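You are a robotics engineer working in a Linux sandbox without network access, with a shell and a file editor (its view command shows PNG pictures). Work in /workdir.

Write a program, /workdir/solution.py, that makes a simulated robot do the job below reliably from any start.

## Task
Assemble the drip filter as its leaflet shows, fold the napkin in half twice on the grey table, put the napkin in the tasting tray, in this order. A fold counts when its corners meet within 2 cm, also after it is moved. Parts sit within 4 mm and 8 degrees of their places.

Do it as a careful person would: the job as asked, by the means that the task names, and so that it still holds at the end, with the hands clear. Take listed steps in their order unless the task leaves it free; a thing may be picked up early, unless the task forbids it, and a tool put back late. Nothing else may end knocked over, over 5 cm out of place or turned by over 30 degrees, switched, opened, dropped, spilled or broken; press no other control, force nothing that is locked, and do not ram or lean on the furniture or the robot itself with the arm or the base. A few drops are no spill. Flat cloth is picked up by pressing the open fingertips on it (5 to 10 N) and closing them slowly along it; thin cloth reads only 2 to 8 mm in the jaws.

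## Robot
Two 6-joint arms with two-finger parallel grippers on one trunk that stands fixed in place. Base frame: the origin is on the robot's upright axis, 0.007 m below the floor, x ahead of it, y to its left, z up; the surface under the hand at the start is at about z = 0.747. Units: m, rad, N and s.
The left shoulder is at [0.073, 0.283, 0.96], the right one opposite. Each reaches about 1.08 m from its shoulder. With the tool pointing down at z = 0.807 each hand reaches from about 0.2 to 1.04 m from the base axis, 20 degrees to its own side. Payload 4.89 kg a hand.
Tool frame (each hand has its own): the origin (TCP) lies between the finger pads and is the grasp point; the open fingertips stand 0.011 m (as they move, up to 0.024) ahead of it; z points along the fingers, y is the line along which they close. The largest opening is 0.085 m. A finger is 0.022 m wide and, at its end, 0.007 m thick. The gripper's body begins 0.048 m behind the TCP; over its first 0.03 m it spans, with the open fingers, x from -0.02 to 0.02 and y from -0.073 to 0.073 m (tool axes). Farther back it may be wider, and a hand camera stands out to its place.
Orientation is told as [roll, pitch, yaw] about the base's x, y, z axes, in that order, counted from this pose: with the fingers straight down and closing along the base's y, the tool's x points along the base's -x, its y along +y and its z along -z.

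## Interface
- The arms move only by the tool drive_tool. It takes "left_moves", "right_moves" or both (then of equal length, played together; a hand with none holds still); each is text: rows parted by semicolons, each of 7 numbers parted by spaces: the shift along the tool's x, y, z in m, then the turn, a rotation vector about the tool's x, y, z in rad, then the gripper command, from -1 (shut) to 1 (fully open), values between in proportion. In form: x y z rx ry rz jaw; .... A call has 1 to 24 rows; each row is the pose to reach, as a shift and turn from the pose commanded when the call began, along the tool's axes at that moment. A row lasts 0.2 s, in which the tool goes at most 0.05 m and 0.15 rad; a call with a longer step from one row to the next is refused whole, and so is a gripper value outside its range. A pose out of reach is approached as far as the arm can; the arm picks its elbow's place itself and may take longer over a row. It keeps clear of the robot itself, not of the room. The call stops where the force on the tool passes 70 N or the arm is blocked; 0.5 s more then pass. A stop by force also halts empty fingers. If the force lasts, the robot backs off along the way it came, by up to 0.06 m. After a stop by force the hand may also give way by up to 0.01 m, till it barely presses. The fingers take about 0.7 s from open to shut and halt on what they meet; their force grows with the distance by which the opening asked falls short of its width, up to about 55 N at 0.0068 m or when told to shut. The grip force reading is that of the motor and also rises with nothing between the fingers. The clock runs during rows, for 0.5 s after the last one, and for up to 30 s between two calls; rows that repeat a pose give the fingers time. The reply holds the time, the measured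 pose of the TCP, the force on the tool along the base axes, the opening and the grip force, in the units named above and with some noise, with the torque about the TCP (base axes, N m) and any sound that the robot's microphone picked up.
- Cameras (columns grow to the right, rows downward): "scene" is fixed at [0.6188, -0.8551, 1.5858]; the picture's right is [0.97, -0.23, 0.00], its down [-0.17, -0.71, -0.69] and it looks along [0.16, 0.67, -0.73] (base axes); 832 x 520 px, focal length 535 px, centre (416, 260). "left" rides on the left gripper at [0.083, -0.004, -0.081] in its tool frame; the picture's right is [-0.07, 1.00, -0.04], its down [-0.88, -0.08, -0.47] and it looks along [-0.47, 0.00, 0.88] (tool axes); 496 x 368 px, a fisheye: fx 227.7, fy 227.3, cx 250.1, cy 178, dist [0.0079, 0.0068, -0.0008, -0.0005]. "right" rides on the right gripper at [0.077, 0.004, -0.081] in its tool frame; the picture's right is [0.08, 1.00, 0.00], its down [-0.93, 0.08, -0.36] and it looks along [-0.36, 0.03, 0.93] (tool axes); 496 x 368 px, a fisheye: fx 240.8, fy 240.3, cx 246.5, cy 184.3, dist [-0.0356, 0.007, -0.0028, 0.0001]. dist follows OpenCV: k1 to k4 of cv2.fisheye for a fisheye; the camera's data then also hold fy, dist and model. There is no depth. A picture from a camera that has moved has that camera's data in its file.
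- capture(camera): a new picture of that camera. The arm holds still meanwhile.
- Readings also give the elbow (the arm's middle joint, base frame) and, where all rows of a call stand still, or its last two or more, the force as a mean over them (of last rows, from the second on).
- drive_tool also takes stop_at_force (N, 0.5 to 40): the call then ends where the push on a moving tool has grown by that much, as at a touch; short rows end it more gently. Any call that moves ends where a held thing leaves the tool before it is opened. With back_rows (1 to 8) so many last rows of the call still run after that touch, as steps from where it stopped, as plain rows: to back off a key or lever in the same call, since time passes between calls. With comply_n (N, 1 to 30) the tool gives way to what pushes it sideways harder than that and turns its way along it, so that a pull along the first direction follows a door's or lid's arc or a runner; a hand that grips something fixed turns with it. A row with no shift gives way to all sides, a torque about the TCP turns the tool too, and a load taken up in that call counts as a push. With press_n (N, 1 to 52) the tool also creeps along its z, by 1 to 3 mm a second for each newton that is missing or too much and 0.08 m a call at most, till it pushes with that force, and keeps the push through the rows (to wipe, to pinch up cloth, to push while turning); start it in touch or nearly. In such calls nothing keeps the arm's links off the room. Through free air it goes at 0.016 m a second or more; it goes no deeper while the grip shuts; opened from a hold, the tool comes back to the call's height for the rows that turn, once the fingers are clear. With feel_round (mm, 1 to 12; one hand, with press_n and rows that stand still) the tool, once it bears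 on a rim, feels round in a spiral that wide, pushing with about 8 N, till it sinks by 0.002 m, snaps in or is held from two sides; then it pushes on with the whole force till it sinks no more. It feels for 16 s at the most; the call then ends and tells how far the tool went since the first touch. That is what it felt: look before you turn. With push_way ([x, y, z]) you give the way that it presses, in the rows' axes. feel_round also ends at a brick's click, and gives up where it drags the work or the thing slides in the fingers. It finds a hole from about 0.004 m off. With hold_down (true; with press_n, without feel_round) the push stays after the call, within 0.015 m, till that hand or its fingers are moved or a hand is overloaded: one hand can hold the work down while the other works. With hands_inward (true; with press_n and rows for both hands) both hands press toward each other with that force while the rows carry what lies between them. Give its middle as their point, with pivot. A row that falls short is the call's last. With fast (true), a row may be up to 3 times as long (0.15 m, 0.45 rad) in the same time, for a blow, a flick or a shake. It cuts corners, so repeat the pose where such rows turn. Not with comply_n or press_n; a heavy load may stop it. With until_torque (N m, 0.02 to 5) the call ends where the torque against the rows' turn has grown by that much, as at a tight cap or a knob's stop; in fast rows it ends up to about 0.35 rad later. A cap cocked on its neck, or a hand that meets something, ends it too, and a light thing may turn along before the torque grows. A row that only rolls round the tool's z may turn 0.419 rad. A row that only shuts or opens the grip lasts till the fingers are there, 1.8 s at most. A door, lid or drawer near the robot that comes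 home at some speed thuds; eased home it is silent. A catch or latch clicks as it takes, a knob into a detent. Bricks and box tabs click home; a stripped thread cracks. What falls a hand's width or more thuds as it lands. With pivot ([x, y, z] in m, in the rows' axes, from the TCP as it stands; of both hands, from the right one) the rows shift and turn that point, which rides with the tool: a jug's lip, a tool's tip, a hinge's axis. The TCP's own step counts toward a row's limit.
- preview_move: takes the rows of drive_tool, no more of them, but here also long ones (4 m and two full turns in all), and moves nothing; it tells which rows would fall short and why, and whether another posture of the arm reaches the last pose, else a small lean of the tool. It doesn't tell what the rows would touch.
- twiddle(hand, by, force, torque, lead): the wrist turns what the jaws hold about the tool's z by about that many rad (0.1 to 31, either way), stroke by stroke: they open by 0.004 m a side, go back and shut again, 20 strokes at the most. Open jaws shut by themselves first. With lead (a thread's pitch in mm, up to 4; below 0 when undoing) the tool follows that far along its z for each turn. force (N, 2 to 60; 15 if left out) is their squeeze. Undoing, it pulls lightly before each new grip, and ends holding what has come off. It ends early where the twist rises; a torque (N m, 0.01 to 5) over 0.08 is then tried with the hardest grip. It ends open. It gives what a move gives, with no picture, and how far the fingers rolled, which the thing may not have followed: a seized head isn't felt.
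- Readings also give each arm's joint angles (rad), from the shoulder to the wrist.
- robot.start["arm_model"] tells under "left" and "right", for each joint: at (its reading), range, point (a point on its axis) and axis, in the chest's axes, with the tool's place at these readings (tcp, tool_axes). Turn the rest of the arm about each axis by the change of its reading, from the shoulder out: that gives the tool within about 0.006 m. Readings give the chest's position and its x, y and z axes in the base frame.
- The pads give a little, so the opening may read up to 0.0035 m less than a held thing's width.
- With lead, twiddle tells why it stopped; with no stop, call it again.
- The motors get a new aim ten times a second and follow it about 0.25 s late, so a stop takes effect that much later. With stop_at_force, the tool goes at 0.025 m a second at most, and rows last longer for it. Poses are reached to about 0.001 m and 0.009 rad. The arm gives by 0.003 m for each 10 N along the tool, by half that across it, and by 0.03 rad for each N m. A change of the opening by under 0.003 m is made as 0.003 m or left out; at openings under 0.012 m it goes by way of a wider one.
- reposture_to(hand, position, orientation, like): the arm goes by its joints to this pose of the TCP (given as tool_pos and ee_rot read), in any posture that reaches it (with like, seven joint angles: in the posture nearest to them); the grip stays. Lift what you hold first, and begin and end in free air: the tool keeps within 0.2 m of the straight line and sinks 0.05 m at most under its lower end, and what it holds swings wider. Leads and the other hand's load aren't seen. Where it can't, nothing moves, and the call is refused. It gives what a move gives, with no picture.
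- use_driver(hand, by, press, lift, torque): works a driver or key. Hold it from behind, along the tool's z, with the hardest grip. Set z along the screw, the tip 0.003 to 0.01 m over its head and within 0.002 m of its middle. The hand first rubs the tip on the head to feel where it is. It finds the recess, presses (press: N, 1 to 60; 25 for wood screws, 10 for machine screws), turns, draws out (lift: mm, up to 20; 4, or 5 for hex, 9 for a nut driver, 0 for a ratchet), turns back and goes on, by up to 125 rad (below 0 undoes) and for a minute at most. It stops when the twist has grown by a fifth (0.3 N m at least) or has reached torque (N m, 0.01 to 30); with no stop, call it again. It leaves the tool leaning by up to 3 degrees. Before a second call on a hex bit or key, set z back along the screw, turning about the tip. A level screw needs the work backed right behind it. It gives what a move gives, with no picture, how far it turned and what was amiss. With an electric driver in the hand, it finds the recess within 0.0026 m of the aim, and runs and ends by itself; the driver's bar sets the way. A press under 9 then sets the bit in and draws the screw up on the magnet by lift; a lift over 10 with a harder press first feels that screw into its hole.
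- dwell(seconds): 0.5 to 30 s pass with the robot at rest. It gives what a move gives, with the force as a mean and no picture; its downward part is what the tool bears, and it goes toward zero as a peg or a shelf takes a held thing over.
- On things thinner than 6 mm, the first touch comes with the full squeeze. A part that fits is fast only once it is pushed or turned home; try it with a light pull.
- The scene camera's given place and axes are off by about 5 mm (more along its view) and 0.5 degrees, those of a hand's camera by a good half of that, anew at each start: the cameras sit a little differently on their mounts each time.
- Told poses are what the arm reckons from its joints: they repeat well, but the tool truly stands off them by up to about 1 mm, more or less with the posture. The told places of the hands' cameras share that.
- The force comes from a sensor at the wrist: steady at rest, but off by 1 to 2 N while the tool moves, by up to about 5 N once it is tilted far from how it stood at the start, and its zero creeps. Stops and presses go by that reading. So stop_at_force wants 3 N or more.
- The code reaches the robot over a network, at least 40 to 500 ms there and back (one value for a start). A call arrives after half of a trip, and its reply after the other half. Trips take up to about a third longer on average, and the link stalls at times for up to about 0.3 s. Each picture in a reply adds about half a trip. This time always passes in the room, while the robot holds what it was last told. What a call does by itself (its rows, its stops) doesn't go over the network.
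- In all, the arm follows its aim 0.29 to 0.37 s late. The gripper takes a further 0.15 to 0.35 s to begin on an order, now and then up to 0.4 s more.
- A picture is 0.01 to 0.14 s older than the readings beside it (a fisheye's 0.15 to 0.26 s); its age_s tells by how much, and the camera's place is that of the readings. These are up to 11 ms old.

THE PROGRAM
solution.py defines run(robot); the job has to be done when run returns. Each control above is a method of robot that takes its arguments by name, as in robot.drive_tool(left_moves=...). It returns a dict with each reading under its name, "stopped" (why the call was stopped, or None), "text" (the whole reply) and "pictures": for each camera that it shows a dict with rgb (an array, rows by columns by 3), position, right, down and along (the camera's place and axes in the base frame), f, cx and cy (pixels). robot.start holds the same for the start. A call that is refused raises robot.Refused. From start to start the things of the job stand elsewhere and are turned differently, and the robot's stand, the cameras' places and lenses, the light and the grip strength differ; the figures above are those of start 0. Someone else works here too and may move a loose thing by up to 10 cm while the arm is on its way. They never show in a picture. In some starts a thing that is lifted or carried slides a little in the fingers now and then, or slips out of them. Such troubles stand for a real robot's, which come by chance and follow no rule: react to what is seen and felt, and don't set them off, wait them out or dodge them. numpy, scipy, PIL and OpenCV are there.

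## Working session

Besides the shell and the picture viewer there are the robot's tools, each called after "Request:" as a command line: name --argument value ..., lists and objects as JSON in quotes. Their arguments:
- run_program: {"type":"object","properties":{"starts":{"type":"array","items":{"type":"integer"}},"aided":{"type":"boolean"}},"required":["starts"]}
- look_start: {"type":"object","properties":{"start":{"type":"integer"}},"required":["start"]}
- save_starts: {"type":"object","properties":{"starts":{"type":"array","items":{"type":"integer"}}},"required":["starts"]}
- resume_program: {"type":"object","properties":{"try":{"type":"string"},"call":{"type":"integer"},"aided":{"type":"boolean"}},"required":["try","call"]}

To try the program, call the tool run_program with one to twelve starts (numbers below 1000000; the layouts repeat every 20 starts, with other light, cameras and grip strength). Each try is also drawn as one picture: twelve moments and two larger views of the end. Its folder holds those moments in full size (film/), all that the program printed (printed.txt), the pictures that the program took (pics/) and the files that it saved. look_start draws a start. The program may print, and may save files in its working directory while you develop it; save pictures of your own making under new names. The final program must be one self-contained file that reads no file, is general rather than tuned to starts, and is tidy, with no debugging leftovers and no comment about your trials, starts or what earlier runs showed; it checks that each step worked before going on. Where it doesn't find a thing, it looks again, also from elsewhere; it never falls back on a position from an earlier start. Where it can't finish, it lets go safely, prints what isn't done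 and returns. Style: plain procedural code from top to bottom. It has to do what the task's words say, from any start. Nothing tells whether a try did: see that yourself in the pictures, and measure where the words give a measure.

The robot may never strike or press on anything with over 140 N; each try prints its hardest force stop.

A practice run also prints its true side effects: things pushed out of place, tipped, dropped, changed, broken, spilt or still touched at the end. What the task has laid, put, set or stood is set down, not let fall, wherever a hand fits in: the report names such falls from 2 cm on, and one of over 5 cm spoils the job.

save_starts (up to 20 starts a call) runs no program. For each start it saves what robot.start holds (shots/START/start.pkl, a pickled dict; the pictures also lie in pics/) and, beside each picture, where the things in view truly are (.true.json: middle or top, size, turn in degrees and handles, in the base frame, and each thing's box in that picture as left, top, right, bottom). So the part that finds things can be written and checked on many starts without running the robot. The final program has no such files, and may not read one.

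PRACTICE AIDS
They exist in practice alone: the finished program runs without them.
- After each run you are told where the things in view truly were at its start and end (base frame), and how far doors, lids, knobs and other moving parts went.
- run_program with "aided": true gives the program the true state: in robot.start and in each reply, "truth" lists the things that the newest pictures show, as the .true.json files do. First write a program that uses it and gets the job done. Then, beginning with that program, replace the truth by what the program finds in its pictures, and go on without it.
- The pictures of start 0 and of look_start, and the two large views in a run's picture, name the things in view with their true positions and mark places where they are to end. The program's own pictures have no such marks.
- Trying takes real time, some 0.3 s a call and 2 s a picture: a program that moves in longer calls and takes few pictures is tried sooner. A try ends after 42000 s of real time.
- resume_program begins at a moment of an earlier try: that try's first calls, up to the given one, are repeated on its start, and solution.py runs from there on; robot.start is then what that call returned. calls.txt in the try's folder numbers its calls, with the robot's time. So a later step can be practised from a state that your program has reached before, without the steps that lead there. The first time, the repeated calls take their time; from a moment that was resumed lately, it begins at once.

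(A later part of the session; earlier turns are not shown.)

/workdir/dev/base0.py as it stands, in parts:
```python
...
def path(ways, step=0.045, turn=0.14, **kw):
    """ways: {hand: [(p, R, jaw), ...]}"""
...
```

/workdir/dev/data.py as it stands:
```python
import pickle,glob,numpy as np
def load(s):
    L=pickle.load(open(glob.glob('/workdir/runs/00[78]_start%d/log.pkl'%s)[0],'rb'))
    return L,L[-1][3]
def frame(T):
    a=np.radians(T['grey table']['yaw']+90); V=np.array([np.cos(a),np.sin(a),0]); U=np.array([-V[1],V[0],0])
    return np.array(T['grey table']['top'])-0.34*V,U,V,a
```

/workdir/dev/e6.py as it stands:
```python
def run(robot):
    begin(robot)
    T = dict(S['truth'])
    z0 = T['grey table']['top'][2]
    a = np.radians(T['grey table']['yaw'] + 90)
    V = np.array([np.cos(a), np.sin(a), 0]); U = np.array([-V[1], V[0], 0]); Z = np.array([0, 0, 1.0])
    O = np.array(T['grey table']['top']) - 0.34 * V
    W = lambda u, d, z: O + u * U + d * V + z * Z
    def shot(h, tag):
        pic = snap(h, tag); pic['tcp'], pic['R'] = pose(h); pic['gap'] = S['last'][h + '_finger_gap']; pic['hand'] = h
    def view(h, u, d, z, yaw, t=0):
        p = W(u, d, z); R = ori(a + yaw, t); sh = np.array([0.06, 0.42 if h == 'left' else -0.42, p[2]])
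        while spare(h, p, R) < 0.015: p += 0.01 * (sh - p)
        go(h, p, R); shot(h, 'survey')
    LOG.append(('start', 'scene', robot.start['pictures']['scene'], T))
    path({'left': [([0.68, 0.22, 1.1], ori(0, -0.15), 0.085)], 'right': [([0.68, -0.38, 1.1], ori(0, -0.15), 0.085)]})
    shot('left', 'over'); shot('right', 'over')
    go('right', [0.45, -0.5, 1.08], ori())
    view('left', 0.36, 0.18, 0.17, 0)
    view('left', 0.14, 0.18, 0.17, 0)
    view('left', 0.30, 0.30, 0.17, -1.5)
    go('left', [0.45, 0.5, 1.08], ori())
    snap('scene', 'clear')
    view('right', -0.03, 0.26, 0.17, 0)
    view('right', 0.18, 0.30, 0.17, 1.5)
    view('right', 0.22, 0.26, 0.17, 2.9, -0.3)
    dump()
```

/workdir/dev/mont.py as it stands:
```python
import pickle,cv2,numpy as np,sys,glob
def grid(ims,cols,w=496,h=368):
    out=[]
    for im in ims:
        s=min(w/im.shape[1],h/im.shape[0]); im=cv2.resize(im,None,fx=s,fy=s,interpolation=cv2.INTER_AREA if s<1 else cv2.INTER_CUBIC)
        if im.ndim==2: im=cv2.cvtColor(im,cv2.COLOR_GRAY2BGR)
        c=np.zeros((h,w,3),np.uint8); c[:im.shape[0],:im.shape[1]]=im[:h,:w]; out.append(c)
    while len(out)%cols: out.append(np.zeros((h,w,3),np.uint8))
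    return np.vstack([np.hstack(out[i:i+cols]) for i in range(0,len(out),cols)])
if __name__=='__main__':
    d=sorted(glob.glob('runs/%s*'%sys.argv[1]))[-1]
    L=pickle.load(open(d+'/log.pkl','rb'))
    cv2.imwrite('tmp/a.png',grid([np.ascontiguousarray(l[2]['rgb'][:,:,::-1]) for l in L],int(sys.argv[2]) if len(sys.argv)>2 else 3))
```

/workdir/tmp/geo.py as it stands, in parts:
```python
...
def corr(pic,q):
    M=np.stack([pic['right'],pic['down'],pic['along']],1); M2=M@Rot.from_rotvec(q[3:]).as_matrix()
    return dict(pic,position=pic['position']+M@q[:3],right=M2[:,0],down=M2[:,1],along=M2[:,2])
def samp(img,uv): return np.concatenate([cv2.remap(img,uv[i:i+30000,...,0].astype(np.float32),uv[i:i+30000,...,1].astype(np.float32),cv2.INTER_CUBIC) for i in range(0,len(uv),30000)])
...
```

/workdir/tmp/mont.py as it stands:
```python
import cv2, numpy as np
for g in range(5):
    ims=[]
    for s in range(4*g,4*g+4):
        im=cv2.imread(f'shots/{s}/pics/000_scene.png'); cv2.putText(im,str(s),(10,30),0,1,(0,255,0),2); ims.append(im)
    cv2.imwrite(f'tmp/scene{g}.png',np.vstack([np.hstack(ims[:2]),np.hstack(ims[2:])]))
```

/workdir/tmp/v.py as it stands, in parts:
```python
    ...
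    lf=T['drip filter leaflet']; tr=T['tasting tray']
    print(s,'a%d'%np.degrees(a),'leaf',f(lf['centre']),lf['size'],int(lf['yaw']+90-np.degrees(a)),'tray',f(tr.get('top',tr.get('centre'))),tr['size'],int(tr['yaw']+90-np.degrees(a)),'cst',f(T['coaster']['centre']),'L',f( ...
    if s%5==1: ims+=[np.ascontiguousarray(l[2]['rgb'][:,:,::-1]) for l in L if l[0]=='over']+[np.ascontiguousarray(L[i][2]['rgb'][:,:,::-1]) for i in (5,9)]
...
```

View /workdir/tmp/a.png

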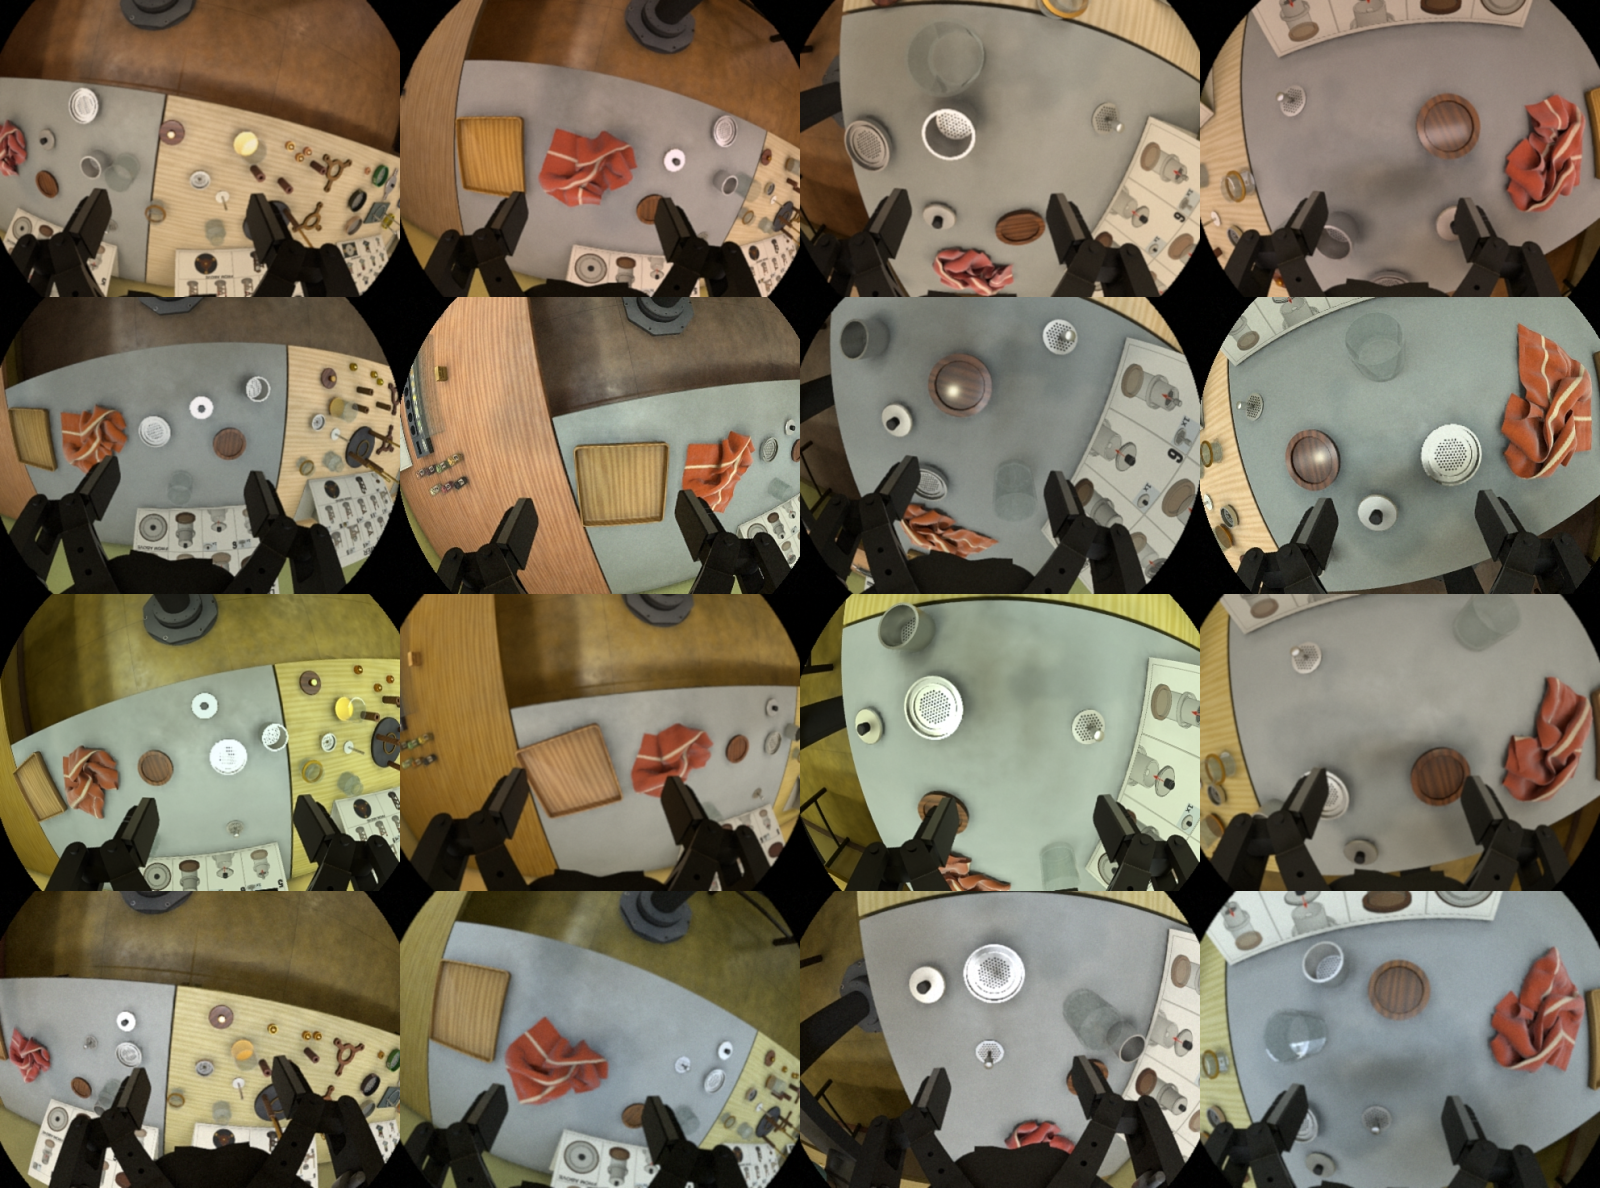

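```bash
cd /workdir; mkdir -p src; cat > src/00_head.py <<'E'
"""Build the drip filter, fold the napkin twice, lay it in the tray.

Once the grey table is found, all places are in its frame: the origin is its front left corner,
x goes into its depth, y to the left (so the top lies at negative y) and z up from the top.
"""
import cv2
import numpy as np
from scipy.optimize import least_squares, linear_sum_assignment
from scipy.spatial.transform import Rotation

HANDS = ("left", "right")
UP = np.array([0.0, 0.0, 1.0])
FINGERS_DOWN = np.diag([-1.0, 1.0, -1.0])
WIDE_OPEN = 0.085

world = {}  # the robot, its newest readings and what has been found out so far


def need(condition, complaint):
    """Give up the job with this complaint unless the condition holds."""
    if not condition:
        raise RuntimeError(complaint)


def length(v):
    return np.linalg.norm(v, axis=-1)


def unit(v):
    return np.asarray(v, float) / np.maximum(length(v), 1e-9)[..., None]


def at(xy, z):
    return np.array([xy[0], xy[1], z], float)


def heading(angle):
    return np.stack([np.cos(angle), np.sin(angle)], -1)


def bearing(v):
    return np.arctan2(v[1], v[0])


def wrap(angle):
    return (angle + np.pi) % (2 * np.pi) - np.pi


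E
cat > src/10_motion.py <<'E'
# ---------------------------------------------------------------- the arms

def to_table(point):
    return (np.asarray(point, float) - world["origin"]) @ world["axes"]


def tool_pose(hand):
    reply = world["reply"]
    turn = Rotation.from_euler("xyz", reply[hand + "_ee_rot"]).as_matrix() @ FINGERS_DOWN
    return to_table(reply[hand + "_tool_pos"]), world["axes"].T @ turn


def finger_gap(hand):
    return world["reply"][hand + "_finger_gap"]


def attitude(yaw, lean=0.0):
    """Tool axes with level jaws; the fingers lean toward the yaw, the camera rides behind them."""
    return Rotation.from_euler("yz", [-lean, yaw]).as_matrix() @ FINGERS_DOWN


def tips_ahead(gap):
    """How far the fingertips stand ahead of the TCP at this opening."""
    return np.sqrt(0.057 ** 2 - (gap / 2 - 0.005) ** 2) - 0.0325


def shoulder(hand):
    return to_table(world["shoulders"][hand])


def arm_shape(hand, place, axes):
    """The arm's wrist, knuckle, forearm end and elbow, its spare reach and its last joint's angle."""
    side = 1.0 if hand == "left" else -1.0
    root = shoulder(hand)
    wrist = place - 0.242 * axes[:, 2]
    swing = bearing(wrist - root) + side * np.arcsin(min(1.0, 0.134 / length((wrist - root)[:2])))
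    across = at(heading(swing + np.pi / 2), 0)
    link = unit(np.cross(across, axes[:, 2])) * -1
    knuckle = wrist - 0.1 * link
    forearm = knuckle + side * 0.134 * across
    span = length(forearm - root)
    line = (forearm - root) / span
    along = min(0.425, (0.425 ** 2 - 0.392 ** 2 + span ** 2) / (2 * span))
    elbow = root + along * line + np.sqrt(0.425 ** 2 - along ** 2) * np.cross(line, across)
    spin = np.arctan2(np.cross(link, axes[:, 0]) @ axes[:, 2], -link @ axes[:, 0])
    return (wrist, knuckle, forearm, elbow), 0.817 - span, spin


def reaches(hand, place, axes):
    _, spare, spin = arm_shape(hand, place, axes)
    return spare > 0.012 and abs(spin) < 2.95


def arm_balls(hand, place, axes, gap):
    """Rows of centre and radius of balls that cover the hand, its camera and the forearm."""
    local = [(0, 0, -0.09, 0.042), (0, 0, -0.14, 0.045), (0, 0, -0.19, 0.045),
             (0.088, 0, -0.095, 0.034), (-0.055, 0, -0.13, 0.035)]
    for side in (1, -1):
        local += [(0, side * (gap / 2 + 0.002), tips_ahead(gap) - 0.011, 0.011),
                  (0, side * (gap / 2 + 0.011), -0.02, 0.016), (0, side * (gap / 4 + 0.033), -0.055, 0.022)]
    local = np.array(local)
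    (wrist, knuckle, forearm, elbow), _, _ = arm_shape(hand, place, axes)
    arm = [(*wrist, 0.06), (*knuckle, 0.055), (*(knuckle + forearm) / 2, 0.045), (*forearm, 0.055)]
    arm += [(*(forearm + t * (elbow - forearm)), 0.05) for t in (0.2, 0.4, 0.6, 0.8)]
    return np.vstack([np.c_[place + local[:, :3] @ axes.T, local[:, 3]], arm])


def room_left(balls, ignore=()):
    """The least distance from these balls to the things on the table, the leaflet and the next table's things."""
    centres, radii = balls[:, :3], balls[:, 3]
    gaps = [np.hypot(np.maximum(length(centres[:, :2] - xy) - radius, 0), np.maximum(centres[:, 2] - top, 0))
            for name, (xy, radius, top) in world["things"].items() if name not in ignore]
    gaps.append(np.hypot(np.maximum(0.02 - centres[:, 1], 0), np.maximum(centres[:, 2] - 0.07, 0)))
    gaps.append(np.hypot(np.maximum(0.22 - centres[:, 1], 0), np.maximum(centres[:, 2] - 0.16, 0))
                + np.maximum(0.15 - centres[:, 0], 0))
    foot, inward = world["leaflet"]
    behind = (centres[:, :2] - foot) @ inward
    gaps.append(np.maximum(0.35 * centres[:, 2] - 0.94 * behind, centres[:, 2] - 0.3))
    return float(np.min(np.array(gaps) - radii))


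def send_rows(rows, **options):
    """Drive the hands through rows of (place, axes, gap)."""
    moves = {}
    for hand, poses in rows.items():
        origin, frame = tool_pose(hand)
        moves[hand + "_moves"] = "; ".join(
            " ".join("%.5f" % v for v in (*((place - origin) @ frame),
                                          *Rotation.from_matrix(frame.T @ axes).as_rotvec(),
                                          np.clip(2 * gap / WIDE_OPEN - 1, -1, 1)))
            for place, axes, gap in poses)
        world["jaws"][hand] = poses[-1][2]
    world["reply"] = world["robot"].drive_tool(**moves, **options)
    return world["reply"]["stopped"]


def between(hand, first, last, share):
    """The pose this share of the way; the last joint turns the way round that its range allows."""
    place = first[0] + share * (last[0] - first[0])
    z = unit(first[1][:, 2] + share * (last[1][:, 2] - first[1][:, 2]))
    x = unit(first[1][:, 0] - z * (z @ first[1][:, 0]))
    axes = np.stack([x, np.cross(z, x), z], 1)
    spin = (1 - share) * arm_shape(hand, *first[:2])[2] + share * arm_shape(hand, *last[:2])[2]
    axes = axes @ Rotation.from_euler("z", arm_shape(hand, place, axes)[2] - spin).as_matrix()
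    return place, axes, first[2] + share * (last[2] - first[2])


def travel(ways, step=0.045, **options):
    """Move the hands together through their lists of (place, axes, gap); None keeps a value."""
    now = {hand: (*tool_pose(hand), world["jaws"][hand]) for hand in ways}
    rows = {hand: [] for hand in ways}
    for stage in zip(*ways.values()):
        goal = {hand: [old if new is None else new for old, new in zip(now[hand], pose)]
                for hand, pose in zip(ways, stage)}
        count = 1
        for hand in ways:
            turn = np.hypot(length(goal[hand][1][:, 2] - now[hand][1][:, 2]) * 1.2,
                            arm_shape(hand, *goal[hand][:2])[2] - arm_shape(hand, *now[hand][:2])[2])
            shift = length(goal[hand][0] - now[hand][0])
            count = max(count, int(np.ceil(max(shift / step, (turn + 2.5 * shift) / 0.135))))
        for hand in ways:
            rows[hand] += [between(hand, now[hand], goal[hand], (i + 1) / count) for i in range(count)]
        now = goal
    total = len(rows[hand])
    for chunk in np.array_split(np.arange(total), -(-total // 22)):
        stopped = send_rows({hand: [rows[hand][i] for i in chunk] for hand in ways}, **options)
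        if stopped:
            return stopped
    return None


def move(hand, place=None, axes=None, gap=None, **options):
    return travel({hand: [(place, axes, gap)]}, **options)


def pull_into_reach(hand, place, axes):
    """The place, drawn toward the shoulder as far as the arm needs."""
    place = np.array(place, float)
    while arm_shape(hand, place, axes)[1] < 0.015:
        place[:2] += 0.005 * unit((shoulder(hand) - place)[:2])
    return place


def fly(hand, place, axes, gap=None, height=0.15):
    """Go to a pose by way of this height."""
    here, frame = tool_pose(hand)
    way = [(pull_into_reach(hand, at(here, height), frame), None, None)] if here[2] < height - 0.005 else []
    if place[2] < height - 0.005:
        way.append((pull_into_reach(hand, at(place, height), axes), axes, gap))
    return travel({hand: way + [(place, axes, gap)]})


def park(hand):
    """Draw the hand back beside the table's front, out of the other one's way."""
    place = at(shoulder(hand)[:2] + np.array([0.42, 0.0, 0.0]) @ world["axes"][:, :2], 0.3)
    if length(tool_pose(hand)[0] - place) > 0.02:
        fly(hand, place, world["axes"].T @ attitude(0), WIDE_OPEN, height=0.24)


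E
cat > src/20_vision.py <<'E'
# ---------------------------------------------------------------- pictures

def look(hand):
    """A picture from this hand's camera, with the hand's pose, all in the base frame."""
    picture = dict(world["robot"].capture(camera=hand)["pictures"][hand])
    place, axes = tool_pose(hand)
    picture.update(hand=hand, tcp=world["origin"] + world["axes"] @ place, tool=world["axes"] @ axes,
                   gap=finger_gap(hand), log=np.log(picture["rgb"].astype(np.float32) + 8))
    return picture


def camera_pose(picture):
    """The camera's place and axes, with the error of its mount taken out."""
    mount = world["mounts"][picture["hand"]]
    axes = world["axes"].T @ np.stack([picture["right"], picture["down"], picture["along"]], 1)
    return to_table(picture["position"]) + axes @ mount[:3], axes @ Rotation.from_rotvec(mount[3:]).as_matrix()


def project(picture, points):
    place, axes = camera_pose(picture)
    local = (points - place) @ axes
    off_axis = np.maximum(length(local[..., :2]), 1e-9)
    angle = np.arctan2(off_axis, local[..., 2])
    bent = angle * np.polyval([*picture["dist"][::-1], 1.0], angle ** 2)
    return local[..., :2] * (bent / off_axis)[..., None] * (picture["f"], picture["fy"]) + (picture["cx"], picture["cy"])


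def in_view(picture, points):
    """Which points lie inside the picture and aren't hidden by the camera's own gripper."""
    rows, columns = picture["rgb"].shape[:2]
    off = project(picture, points) - (columns / 2, rows / 2)
    seen = (abs(off[..., 0]) < columns / 2 - 3) & (abs(off[..., 1]) < rows / 2 - 3) & (length(off) < 0.49 * columns)
    tcp, tool = to_table(picture["tcp"]), world["axes"].T @ picture["tool"]
    eye, local = (camera_pose(picture)[0] - tcp) @ tool, (points - tcp) @ tool
    for face in (0.014, 0.0, -0.014):
        share = (eye[0] - face) / np.maximum(eye[0] - local[..., 0], 1e-6)
        y, z = (eye[k] + share * (local[..., k] - eye[k]) for k in (1, 2))
        behind = tips_ahead(picture["gap"]) + 0.003 - z
        finger = (behind > 0) & (abs(y) > picture["gap"] / 2 - 0.005) & (abs(y) < picture["gap"] / 2 + 0.014 + 0.9 * behind)
        seen &= ~((share < 1) & (finger | (behind > 0.036)))
    return seen


def sample(image, pixels):
    flat = pixels.reshape(-1, pixels.shape[-2], 2).astype(np.float32)
    values = cv2.remap(image, flat[..., 0], flat[..., 1], cv2.INTER_LINEAR, borderMode=cv2.BORDER_REPLICATE)
    return values.reshape(pixels.shape[:-1] + image.shape[2:])


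def level_grid(low, high, step, z=0.0):
    """Points of a level rectangle; rows run along x, columns along y."""
    x, y = np.meshgrid(np.arange(low[0], high[0], step), np.arange(low[1], high[1], step), indexing="ij")
    return np.stack([x, y, np.full_like(x, z)], -1)


def plan_view(picture, grid):
    """The logarithm of the colour at these points, and which of them are seen."""
    return sample(picture["log"], project(picture, grid)), in_view(picture, grid)


def blur(image, sigma):
    return cv2.GaussianBlur(image.astype(np.float32), (0, 0), sigma)


def best_line(evidence, grid, angles, low, high):
    """Direction of the normal and distance from the origin of the line that gathers the most evidence."""
    xy, weights = grid[evidence != 0][:, :2], evidence[evidence != 0]
    bins = int((high - low) / 0.001)
    votes = np.array([np.histogram(xy @ heading(a), bins, (low, high), weights=weights)[0] for a in angles])
    votes = cv2.GaussianBlur(votes, (0, 1), 2.5)
    i, j = np.unravel_index(votes.argmax(), votes.shape)
    return angles[i], low + (j + 0.5) * (high - low) / bins, votes[i, j] * (grid[1, 0, 0] - grid[0, 0, 0]) ** 2 / 0.001


# ---------------------------------------------------------------- the grey table and the leaflet

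def fit_table(pictures):
    """Put the frame on the corner between the front edge and the dark seam to the next table."""
    world["origin"], world["axes"] = at((0, 0), world["origin"][2]), np.eye(3)
    grid = level_grid((0.35, -0.55), (1.1, 0.75), 0.002)
    views = [plan_view(picture, grid) for picture in pictures]
    rise = sum(seen * np.clip(np.gradient(blur(view[..., 2], 1.0), axis=0), -0.12, 0.12) / 0.12 for view, seen in views)
    yaw, front, edge = best_line(rise * (grid[..., 1] < 0.1), grid, np.arange(-0.5, 0.5, 0.003), 0.35, 0.85)
    depth = grid[..., :2] @ heading(yaw) - front
    dark = sum(seen * np.clip(cv2.morphologyEx(blur(view[..., 1], 0.7), cv2.MORPH_BLACKHAT, np.ones((1, 11))) - 0.08, 0, 0.25)
               for view, seen in views) / 0.25
    _, side, seam = best_line(dark * (depth > 0.01) * (depth < 0.38), grid,
                              yaw + np.pi / 2 + np.arange(-0.002, 0.0021, 0.002), -0.1, 0.65)
    world["axes"] = Rotation.from_euler("z", yaw).as_matrix()
    world["origin"] = world["origin"] + world["axes"] @ (front, side - 0.003, 0)
    return min(edge, seam) > 0.0004


def find_leaflet(pictures):
    """The leaflet's foot: the first long step up in brightness behind the working area."""
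    grid = level_grid((0.3, -0.6), (0.6, -0.02), 0.002)
    rise = np.zeros(grid.shape[:2])
    for picture in pictures:
        view, seen = plan_view(picture, grid)
        red = cv2.morphologyEx(blur(view[..., 0], 0.7), cv2.MORPH_CLOSE, np.ones((7, 1)))
        rise += seen * np.clip(np.gradient(red, axis=0), -0.05, 0.05)
    angle, distance, _ = best_line(rise, grid - (0, -0.3, 0), np.arange(-0.3, 0.3, 0.005), 0.33, 0.57)
    world["leaflet"] = (heading(angle) * distance + (0, -0.3), heading(angle))


# ---------------------------------------------------------------- finding the filter's parts

# In the leaflet's order, at the kit's nominal size: outer radius, height, height of the foot in the
# finished stack, and the circular edges (radius, height) by which each part is known.
PARTS = {
    "coaster": dict(radius=0.043, height=0.013, foot=0.0, edges=[(0.043, 0.0122), (0.0337, 0.0112)]),
    "glass": dict(radius=0.032, height=0.078, foot=0.006,
                  edges=[(0.032, 0.078), (0.0285, 0.078), (0.032, 0.001), (0.032, 0.0135)]),
    "plate": dict(radius=0.040, height=0.017, foot=0.079, edges=[(0.040, 0.0163), (0.037, 0.0163), (0.0295, 0.0105)]),
    "cup": dict(radius=0.0275, height=0.050, foot=0.087, edges=[(0.0277, 0.050), (0.0243, 0.050)]),
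    "press": dict(radius=0.023, height=0.040, foot=0.090, edges=[(0.0232, 0.003), (0.0062, 0.039)]),
    "lid": dict(radius=0.029, height=0.028, foot=0.132, edges=[(0.0275, 0.0103), (0.029, 0.008), (0.0086, 0.026)]),
}
ROUND = np.c_[heading(np.linspace(0, 2 * np.pi, 72, endpoint=False)), np.zeros(72)]


def edge_field(picture, grid):
    """Edge directions as doubled angles, with a strength that levels off just above the picture's grain."""
    view, seen = plan_view(picture, grid)
    dx, dy = np.gradient(blur(view, 0.8), axis=(0, 1))
    power = (dx ** 2 + dy ** 2).sum(-1)
    weight = seen / (power + (3 * np.median(power[seen]) if seen.any() else 0) + 1e-6)
    return np.float32((dx ** 2 - dy ** 2).sum(-1) * weight), np.float32((2 * dx * dy).sum(-1) * weight), np.float32(seen)


def part_scores(pictures, name, grid, scales):
    """For each scale, a map of how well the part's edges show (about 0 to 1) if it stood at each grid point."""
    step = grid[1, 0, 0] - grid[0, 0, 0]
    totals = np.zeros((len(scales),) + grid.shape[:2])
    for radius, height in PARTS[name]["edges"]:
        fields = [edge_field(picture, grid + UP * height * np.mean(scales)) for picture in pictures]
        cosine, sine, seen = (sum(layers) for layers in zip(*fields))
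        span = int(radius * max(scales) / step) + 3
        x, y = np.mgrid[-span:span + 1, -span:span + 1]
        for total, scale in zip(totals, scales):
            ring = np.exp(-(np.hypot(x, y) - radius * scale / step) ** 2 / 0.5)
            ring, twice = ring / ring.sum(), 2 * np.arctan2(y, x)
            match = cv2.filter2D(cosine, -1, ring * np.cos(twice)) + cv2.filter2D(sine, -1, ring * np.sin(twice))
            total += np.log(np.maximum(match / (cv2.filter2D(seen, -1, ring) + 0.1 * len(pictures)), 0) + 0.1)
    return np.exp(totals / len(PARTS[name]["edges"])) - 0.1


def edge_strength(pictures, name, feet, scale=None, axes=np.eye(3)):
    """For each trial place of the part's foot, the contrast across its edges."""
    edges = np.array(PARTS[name]["edges"]) * (scale or world["scale"])
    outline = (edges[:, 0, None, None] * ROUND + edges[:, 1, None, None] * UP) @ axes.T
    total = np.zeros(len(feet))
    for picture in pictures:
        pixels = project(picture, feet[:, None, None] + outline)
        normal = unit(np.roll(pixels, 1, 2) - np.roll(pixels, -1, 2))[..., ::-1] * (0.6, -0.6)
        contrast = length(sample(picture["log"], pixels + normal) - sample(picture["log"], pixels - normal))
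        total += (np.sqrt(contrast) * in_view(picture, feet.mean(0) + outline) * edges[:, :1]).sum((1, 2))
    return total


def refine(pictures, name, foot, span=0.003):
    """The best place of the part's foot near this one, at the same height."""
    for step in (span / 5, span / 20):
        feet = foot + level_grid((-5, -5), (5.5, 5.5), 1).reshape(-1, 3) * step
        foot = feet[edge_strength(pictures, name, feet).argmax()]
    return foot


def spot(pictures, name, near, within):
    """Where the part stands, if within this distance of a place, and how well it shows there."""
    reach = within + 1.3 * PARTS[name]["radius"]
    grid = level_grid(near[:2] - reach, near[:2] + reach, 0.001, near[2])
    score = part_scores(pictures, name, grid, [world["scale"]])[0] * (length(grid - near) <= within)
    return refine(pictures, name, grid.reshape(-1, 3)[score.argmax()]), score.max()


def find_parts(pictures, names, scales):
    """Give each of these parts its own place on the table; the kit's scale is the one that fits best."""
    grid = level_grid((-0.03, -0.62), (0.54, 0.05), 0.0015)
    foot, inward = world["leaflet"]
    free = (grid[..., 0] > 0.005) & (grid[..., 1] < 0) & ((grid[..., :2] - foot) @ inward < -0.015)
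    if "stack" in world["things"]:
        free &= length(grid[..., :2] - world["things"]["stack"][0]) > 0.05
    best = (-1.0, None, None, None)
    for scale, maps in zip(scales, np.stack([part_scores(pictures, name, grid, scales) * free for name in names], 1)):
        rest, sites = maps.max(0), []
        for _ in range(len(names) + 4):
            distance = length(grid - grid.reshape(-1, 3)[rest.argmax()])
            sites.append((distance < 0.02) & (rest > 0))
            rest = rest * (distance > 0.045)
        table = np.array([[(score * site).max() for site in sites] for score in maps])
        rows, columns = linear_sum_assignment(table, maximize=True)
        if table[rows, columns].sum() > best[0]:
            feet = {names[i]: grid.reshape(-1, 3)[(maps[i] * sites[j]).argmax()] for i, j in zip(rows, columns)}
            best = (table[rows, columns].sum(), scale, feet, dict(zip(names, table[rows, columns])))
    return best[1:]


def calibrate(pictures, feet):
    """Fit the cameras' mounts and the kit's scale so that all views agree on where the parts stand."""
    names = list(feet)
    for span in (0.007, 0.002):
        sights = []
        for picture in pictures:
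            for i, name in enumerate(names):
                rim = UP * PARTS[name]["edges"][0][1] * world["scale"]
                ray = feet[name] + rim - camera_pose(picture)[0]
                if unit(ray)[2] < -0.55 and in_view(picture, feet[name] + rim + PARTS[name]["radius"] * ROUND).mean() > 0.8:
                    sights.append((picture, i, rim, project(picture, refine([picture], name, feet[name], span) + rim)))

        def misfit(values):
            world["mounts"] = dict(zip(HANDS, values[:12].reshape(2, 6)))
            errors = [project(picture, at(values[12 + 2 * i:], 0) + rim) - pixel for picture, i, rim, pixel in sights]
            return np.concatenate(errors + [values[:12] / np.tile([0.008] * 3 + [0.016] * 3, 2)])

        first = np.concatenate([world["mounts"][hand] for hand in HANDS] + [feet[name][:2] for name in names])
        values = least_squares(misfit, first, loss="soft_l1", f_scale=0.4, x_scale=0.001).x
        misfit(values)
        feet = {name: at(values[12 + 2 * i:], 0) for i, name in enumerate(names)}
        world["scale"] = max(world["scale"] + np.arange(-0.03, 0.03, 0.003),
                             key=lambda s: sum(edge_strength(pictures, n, feet[n][None], s)[0] for n in names))
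    return feet


E
cat > dev/off.py <<'E'
# offline loader: exec's src/*.py into this namespace and converts logged pictures
import glob,sys,pickle,time
sys.path.insert(0,'/workdir/dev')
for _f in sorted(glob.glob('/workdir/src/*.py')): exec(compile(open(_f).read(),_f,'exec'))
from mont import grid as montage
import data
FULL={'coaster':'coaster','glass':'tasting glass','plate':'filter plate','cup':'filter cup','press':'filter press','lid':'filter lid'}
def conv(p):
    p=dict(p); p.setdefault('tool',p.get('R')); p['log']=np.log(p['rgb'].astype(np.float32)+8); return p
def fresh(z):
    world.clear(); world.update(origin=np.array([0,0,z]),axes=np.eye(3),mounts={h:np.zeros(6) for h in HANDS},things={},shoulders={'left':np.array([.06,.42,.96]),'right':np.array([.06,-.42,.96])})
E
cat > tmp/t1.py <<'E'
exec(open('dev/off.py').read())
np.set_printoptions(precision=1,suppress=True,linewidth=200)
for s in map(int,sys.argv[1:]):
    L,T=data.load(s); O,U,V,a=data.frame(T); fresh(O[2]); t0=time.time()
    over=[conv(l[2]) for l in L if l[0]=='over']; sv=[conv(l[2]) for l in L if l[0]=='survey']
    ok=fit_table(over); find_leaflet(over+sv)
    lf=T['drip filter leaflet']; ft,inw=world['leaflet']
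    out='%d %s tab %s %.1f leaf %.0f %.1f'%(s,ok,to_table(O+.465*U)[:2]*1000,np.degrees(bearing(world['axes'][:,0])-a),1000*((to_table(lf['centre'])[:2]-ft)@inw-lf['size'][1]/2),np.degrees(bearing(inw)+a)-lf['yaw']-90)
    sc,feet,q=find_parts(sv,list(PARTS),np.arange(.91,1.11,.025)); world['scale']=sc
    feet=calibrate(sv,feet)
    print(out,'s %.3f %.3f/%.3f'%(sc,world['scale'],(T['coaster']['size'][0]+T['filter plate']['size'][0]+T['tasting glass']['size'][2])/.244),'q',(np.array(list(q.values()))*100).astype(int),'err',np.array([length(feet[n][:2]-to_table(T[FULL[n]]['centre'])[:2])*1000 for n in PARTS]),'%.0fs'%(time.time()-t0),flush=True)
E
export OMP_NUM_THREADS=1 OPENBLAS_NUM_THREADS=1; python3 tmp/t1.py $(seq 20 29) > tmp/o1 2>&1 & python3 tmp/t1.py $(seq 30 39) > tmp/o2 2>&1; wait; cat tmp/o1 tmp/o2
```

```text
20 True tab [15.9 -5. ] 0.3 leaf -3 0.3 s 0.960 0.975/0.963 q [51 16 58 54 32 56] err [  0.1 536.6   1.3   0.9   1.8   1.9] 8s
21 True tab [ 8.1 -5.1] 0.1 leaf -0 0.3 s 1.085 1.082/1.074 q [59 27 60 58 44 47] err [2.2 0.3 2.6 0.9 1.5 2.3] 8s
22 True tab [ 6.1 -9.9] -0.6 leaf -3 1.1 s 1.035 1.044/1.037 q [65 34 65 72 54 66] err [0.4 1.2 0.7 0.9 0.9 1.8] 8s
23 True tab [ 7.4 -4. ] -0.4 leaf -1 -0.0 s 0.935 0.950/0.951 q [58 27 55 69 32 50] err [0.2 0.7 0.7 0.8 0.4 0.3] 8s
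24 True tab [ 9.9 -6.2] -0.1 leaf -3 -1.4 s 0.960 0.990/0.988 q [51 25 57 64 45 63] err [0.3 0.7 0.3 0.7 0.4 0.8] 9s
25 True tab [ 7.  -4.4] -0.1 leaf -1 -0.6 s 1.010 1.043/1.045 q [53 13 57 69 48 57] err [  1.2 435.    2.8   1.7   1.5   1.1] 9s
26 True tab [ 9.6 -6.8] -0.7 leaf -13 0.7 s 1.010 1.025/1.025 q [50 23 57 63 30 60] err [0.8 1.4 0.7 0.5 1.1 0.5] 9s
27 True tab [ 7.4 -5.5] -0.4 leaf -5 1.3 s 0.985 0.997/1.000 q [60 18 57 66 28 56] err [  2.2 372.3   0.8   2.2   1.5   4.3] 9s
28 True tab [13.5 -8.4] 0.3 leaf -4 -0.4 s 1.060 1.045/1.041 q [65 32 64 67 53 61] err [0.4 1.  0.4 0.4 0.5 0.2] 9s
29 True tab [12.5 -2.9] 0.2 leaf -6 -0.9 s 1.060 1.072/1.066 q [60 25 56 67 41 68] err [0.8 0.2 0.6 1.1 0.9 1.1] 9s
30 True tab [ 10.9 -11.4] -0.0 leaf -7 1.3 s 1.035 1.047/1.049 q [63 35 60 69 40 67] err [1.4 2.5 3.4 2.3 2.6 0.2] 8s
31 True tab [ 7.2 -8.5] -0.8 leaf -7 1.6 s 1.060 1.051/1.045 q [69 28 62 66 45 65] err [ 2.  55.   1.7  1.   0.8  1.2] 7s
32 True tab [ 7.8 -7. ] -0.4 leaf -12 0.5 s 0.935 0.935/0.934 q [59 12 59 59 34 52] err [  1.8 409.2   0.5   0.8   0.6   0.7] 8s
33 True tab [ 6.2 -5.2] -0.6 leaf -8 0.9 s 0.985 0.982/0.975 q [64 15 58 56 33 60] err [  1.  366.8   0.7   1.9   1.3   0.7] 8s
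34 True tab [ 9.4 -7.7] -0.1 leaf -6 -0.0 s 1.035 1.044/1.037 q [50 30 61 55 35 63] err [1.1 1.  1.4 1.  2.9 1.7] 9s
35 True tab [ 11.6 -12. ] 0.0 leaf -4 -0.3 s 0.910 0.925/0.959 q [61 14 46 45 26 54] err [326.2 406.  320.4   1.7   1.4   0.4] 9s
36 True tab [ 7.9 -9.7] -0.6 leaf -12 0.1 s 0.910 0.901/0.951 q [58 14 43 28 24 72] err [246.8 359.8 244.   11.5 215.7   0.9] 9s
37 True tab [11.3 -7.4] 0.2 leaf -0 -0.3 s 1.060 1.051/1.049 q [62 22 56 61 45 51] err [1.1 1.8 0.6 1.2 1.4 0.8] 9s
38 True tab [ 9.7 -7.6] -0.1 leaf -5 1.0 s 0.985 0.991/1.000 q [57 24 52 61 30 64] err [1.1 1.7 2.6 0.4 1.6 1.7] 9s
39 True tab [15.7 -5. ] 0.4 leaf -1 0.6 s 1.085 1.076/1.078 q [68 12 55 67 54 66] err [  0.3 140.4   2.5   0.6   0.9   0.6] 9s
```

```bash
cd /workdir; python3 - <<'E'
t=open('src/20_vision.py').read()
a=t.index('def part_scores'); b=t.index('def edge_strength')
t=t[:a]+'''def part_score(picture, name, grid, scale):
    """Maps of how well the part's edges show (0 to 1) if it stood at each grid point, and how much of it is in view."""
    step = grid[1, 0, 0] - grid[0, 0, 0]
    matches, shares = [], []
    for radius, height in np.array(PARTS[name]["edges"]) * scale:
        cosine, sine, seen = edge_field(picture, grid + UP * height)
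        span = int(radius / step) + 3
        x, y = np.mgrid[-span:span + 1, -span:span + 1]
        ring = np.exp(-(np.hypot(x, y) - radius / step) ** 2 / 0.5)
        ring, twice = ring / ring.sum(), 2 * np.arctan2(y, x)
        shares.append(cv2.filter2D(seen, -1, ring))
        match = cv2.filter2D(cosine, -1, ring * np.cos(twice)) + cv2.filter2D(sine, -1, ring * np.sin(twice))
        matches.append(np.maximum(match, 0) / np.maximum(shares[-1], 0.45))
    return np.exp(np.mean(np.log(np.array(matches) + 0.1), 0)) - 0.1, np.mean(shares, 0)


def joint_score(pictures, name, grid, scale):
    """The part's score over several views, which may disagree by a few millimetres."""
    total, weight = 0.0, 0.3
    for picture in pictures:
        score, share = part_score(picture, name, grid, scale)
        total, weight = total + cv2.dilate(score, np.ones((3, 3))) * share ** 2, weight + share ** 2
    return blur(total / weight, 0.8)


'''+t[b:]
a=t.index('def spot'); b=t.index('def calibrate')
t=t[:a]+'''def spot(picture, name, near, within):
    """Where the part stands, if within this distance of a place, and how well it shows there."""
    reach = within + 1.3 * PARTS[name]["radius"]
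    grid = level_grid(near[:2] - reach, near[:2] + reach, 0.0008, near[2])
    score = part_score(picture, name, grid, world["scale"])[0] * (length(grid - near) <= within)
    return refine([picture], name, grid.reshape(-1, 3)[score.argmax()], 0.002), score.max()


def search_area():
    """A grid over the table's left part, and where on it a part can stand."""
    grid = level_grid((-0.03, -0.62), (0.54, 0.05), 0.0012)
    foot, inward = world["leaflet"]
    return grid, (grid[..., 0] > 0.005) & (grid[..., 1] < 0) & ((grid[..., :2] - foot) @ inward < -0.015)


def kit_scale(pictures):
    """The size of this kit, from the coaster: the round, red-brown thing."""
    grid, free = search_area()
    views = [plan_view(picture, grid + 0.01 * UP) for picture in pictures]
    red = [(view[..., 0] - view[..., 1], seen) for view, seen in views]
    red = sum(seen * (tint > np.median(tint[seen]) + 0.15) for tint, seen in red) / (sum(seen for _, seen in red) + 0.1)
    score = sum(joint_score(pictures, "coaster", grid[::2, ::2], scale) for scale in (0.95, 1.05))
    near = grid[::2, ::2].reshape(-1, 3)[(score * (blur(red, 12) * free)[::2, ::2]).argmax()]
    grid = level_grid(near[:2] - 0.06, near[:2] + 0.06, 0.001)
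    return max(np.arange(0.86, 1.16, 0.01),
               key=lambda scale: sum(part_score(picture, "coaster", grid, scale)[0].max() for picture in pictures))


def find_parts(pictures, names):
    """Give each of these parts its own place on the table, the clearest first; also tell how well each shows."""
    grid, free = search_area()
    if "stack" in world["things"]:
        free &= length(grid[..., :2] - world["things"]["stack"][0]) > 0.055
    maps = {name: joint_score(pictures, name, grid, world["scale"]) * free for name in names}
    feet, scores = {}, {}
    while maps:
        name = max(maps, key=lambda n: maps[n].max())
        score = maps.pop(name)
        feet[name], scores[name] = grid.reshape(-1, 3)[score.argmax()], score.max()
        for other in maps:
            maps[other] *= length(grid - feet[name]) > 0.9 * (PARTS[name]["radius"] + PARTS[other]["radius"])
    return feet, scores


'''+t[b:]
t=t.replace('''    """The logarithm of the colour at these points, and which of them are seen."""
    return sample(picture["log"], project(picture, grid)), in_view(picture, grid)''','''    """The logarithm of the colour at the points of a level grid, and which of them are seen."""
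    rows, columns = grid.shape[:2]
    step = grid[1, 0, 0] - grid[0, 0, 0]
    sparse = level_grid(grid[0, 0] - 2.5 * step, grid[-1, -1] + 8 * step, 4 * step, grid[0, 0, 2])
    layers = np.dstack([project(picture, sparse), in_view(picture, sparse)]).astype(np.float32)
    layers = cv2.resize(layers, None, fx=4, fy=4)[4:4 + rows, 4:4 + columns]
    return sample(picture["log"], layers[..., :2]), layers[..., 2] > 0.8''')
open('src/20_vision.py','w').write(t)
t=open('tmp/t1.py').read()
t=t.replace("sc,feet,q=find_parts(sv,list(PARTS),np.arange(.91,1.11,.025)); world['scale']=sc","sc=world['scale']=kit_scale(sv); feet,q=find_parts(sv,list(PARTS)); q={n:q[n] for n in PARTS}\n    g,fr=search_area(); m=joint_score(sv,'glass',g,sc)*fr\n    for n in feet: m*=length(g-feet[n])>.9*(.032+PARTS[n]['radius'])\n    q['x']=m.max()")
t=t.replace("print(out,","print(s,")
open('tmp/t1.py','w').write(t)
E
sed -i 's/from scipy.optimize import least_squares, linear_sum_assignment/from scipy.optimize import least_squares/' src/00_head.py
export OMP_NUM_THREADS=1 OPENBLAS_NUM_THREADS=1; python3 tmp/t1.py $(seq 20 29) > tmp/o1 2>&1 & python3 tmp/t1.py $(seq 30 39) > tmp/o2 2>&1; wait; cat tmp/o1 tmp/o2
```

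```text
20 s 0.960 0.957/0.963 q [64 27 46 70 48 63 19] err [310.7   4.7 307.5   2.9   2.5   3.1] 11s
21 s 1.060 1.075/1.074 q [67 31 45 73 51 62 17] err [300.6   0.1 302.6   1.    2.    2.6] 11s
22 s 1.040 1.043/1.037 q [74 34 73 76 59 70 18] err [0.2 1.2 0.5 0.8 0.8 1.7] 11s
23 s 0.940 0.952/0.951 q [68 32 64 75 50 57 17] err [0.2 0.7 0.8 0.8 0.4 0.4] 11s
24 s 0.970 0.991/0.988 q [67 30 44 76 58 77 18] err [174.6   2.5 180.3   1.4   1.    1.3] 10s
25 s 1.050 1.050/1.045 q [71 22 63 70 45 59 16] err [0.7 0.9 1.1 1.5 0.9 0.2] 10s
26 s 1.050 1.026/1.025 q [60 21 62 73 42 68 19] err [  1.2 246.2   0.8   0.7   1.    0.5] 11s
27 s 1.000 0.994/1.000 q [69 19 64 74 43 65 19] err [2.  2.4 0.8 1.7 1.6 4. ] 10s
28 s 1.060 1.045/1.041 q [74 32 72 78 60 71 19] err [0.5 1.  0.4 0.3 0.5 0.2] 10s
29 s 1.070 1.070/1.066 q [68 30 63 74 47 74 16] err [0.8 0.5 0.6 1.3 0.9 1.2] 10s
30 s 1.050 1.053/1.049 q [72 38 67 71 49 72 18] err [1.3 2.3 1.3 2.5 2.4 0.5] 11s
31 s 1.060 1.048/1.045 q [79 26 68 76 55 75 20] err [1.6 2.1 1.7 0.8 0.5 1. ] 11s
32 s 0.940 0.937/0.934 q [66 25 65 72 50 64 18] err [0.8 0.3 0.5 0.2 0.2 0.5] 11s
33 s 0.980 0.980/0.975 q [71 31 65 69 43 71 19] err [0.7 0.6 0.3 0.6 1.  0.7] 11s
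34 s 1.050 1.047/1.037 q [54 30 66 64 44 72 15] err [1.  0.7 1.2 0.9 2.3 1. ] 11s
35 s 0.960 0.948/0.959 q [66 21 48 68 37 67 17] err [327.2   4.4 330.    0.7   1.2   0.6] 11s
36 s 0.980 0.950/0.951 q [57 18 60 45 41 65 16] err [0.6 0.5 1.2 1.3 0.7 0.5] 11s
37 s 1.060 1.051/1.049 q [71 22 63 64 52 57 16] err [1.  1.9 0.7 1.2 1.4 0.8] 10s
38 s 0.990 0.990/1.000 q [69 27 63 72 48 73 18] err [1.2 1.5 2.7 0.7 1.8 1.6] 11s
39 s 1.080 1.077/1.078 q [74 18 66 79 58 74 15] err [0.8 2.3 1.2 0.7 1.3 0.8] 11s
```

```bash
cd /workdir; cat > tmp/v.py <<'E'
exec(open('dev/off.py').read())
ims=[]
for s in (25,26,27,36,39):
    L,T=data.load(s); O,U,V,a=data.frame(T); fresh(O[2])
    sv=[conv(l[2]) for l in L if l[0]=='survey']; c=to_table(T['tasting glass']['centre'])
    g=level_grid(c[:2]-.08,c[:2]+.08,.0008,.04)
    for p in sv:
        v,seen=plan_view(p,g); v=v-np.median(v[seen],0) if seen.any() else v*0
        lum=v.mean(-1,keepdims=True); v=128+lum*300+blur(v-lum,1.5)*1200
        ims.append((np.clip(v,0,255)*(0.4+0.6*seen[...,None])).astype(np.uint8)[:,:,::-1].copy())
cv2.imwrite('tmp/a.png',montage(ims,6,200,200))
E
python3 tmp/v.py
```

```text
(no output)
```

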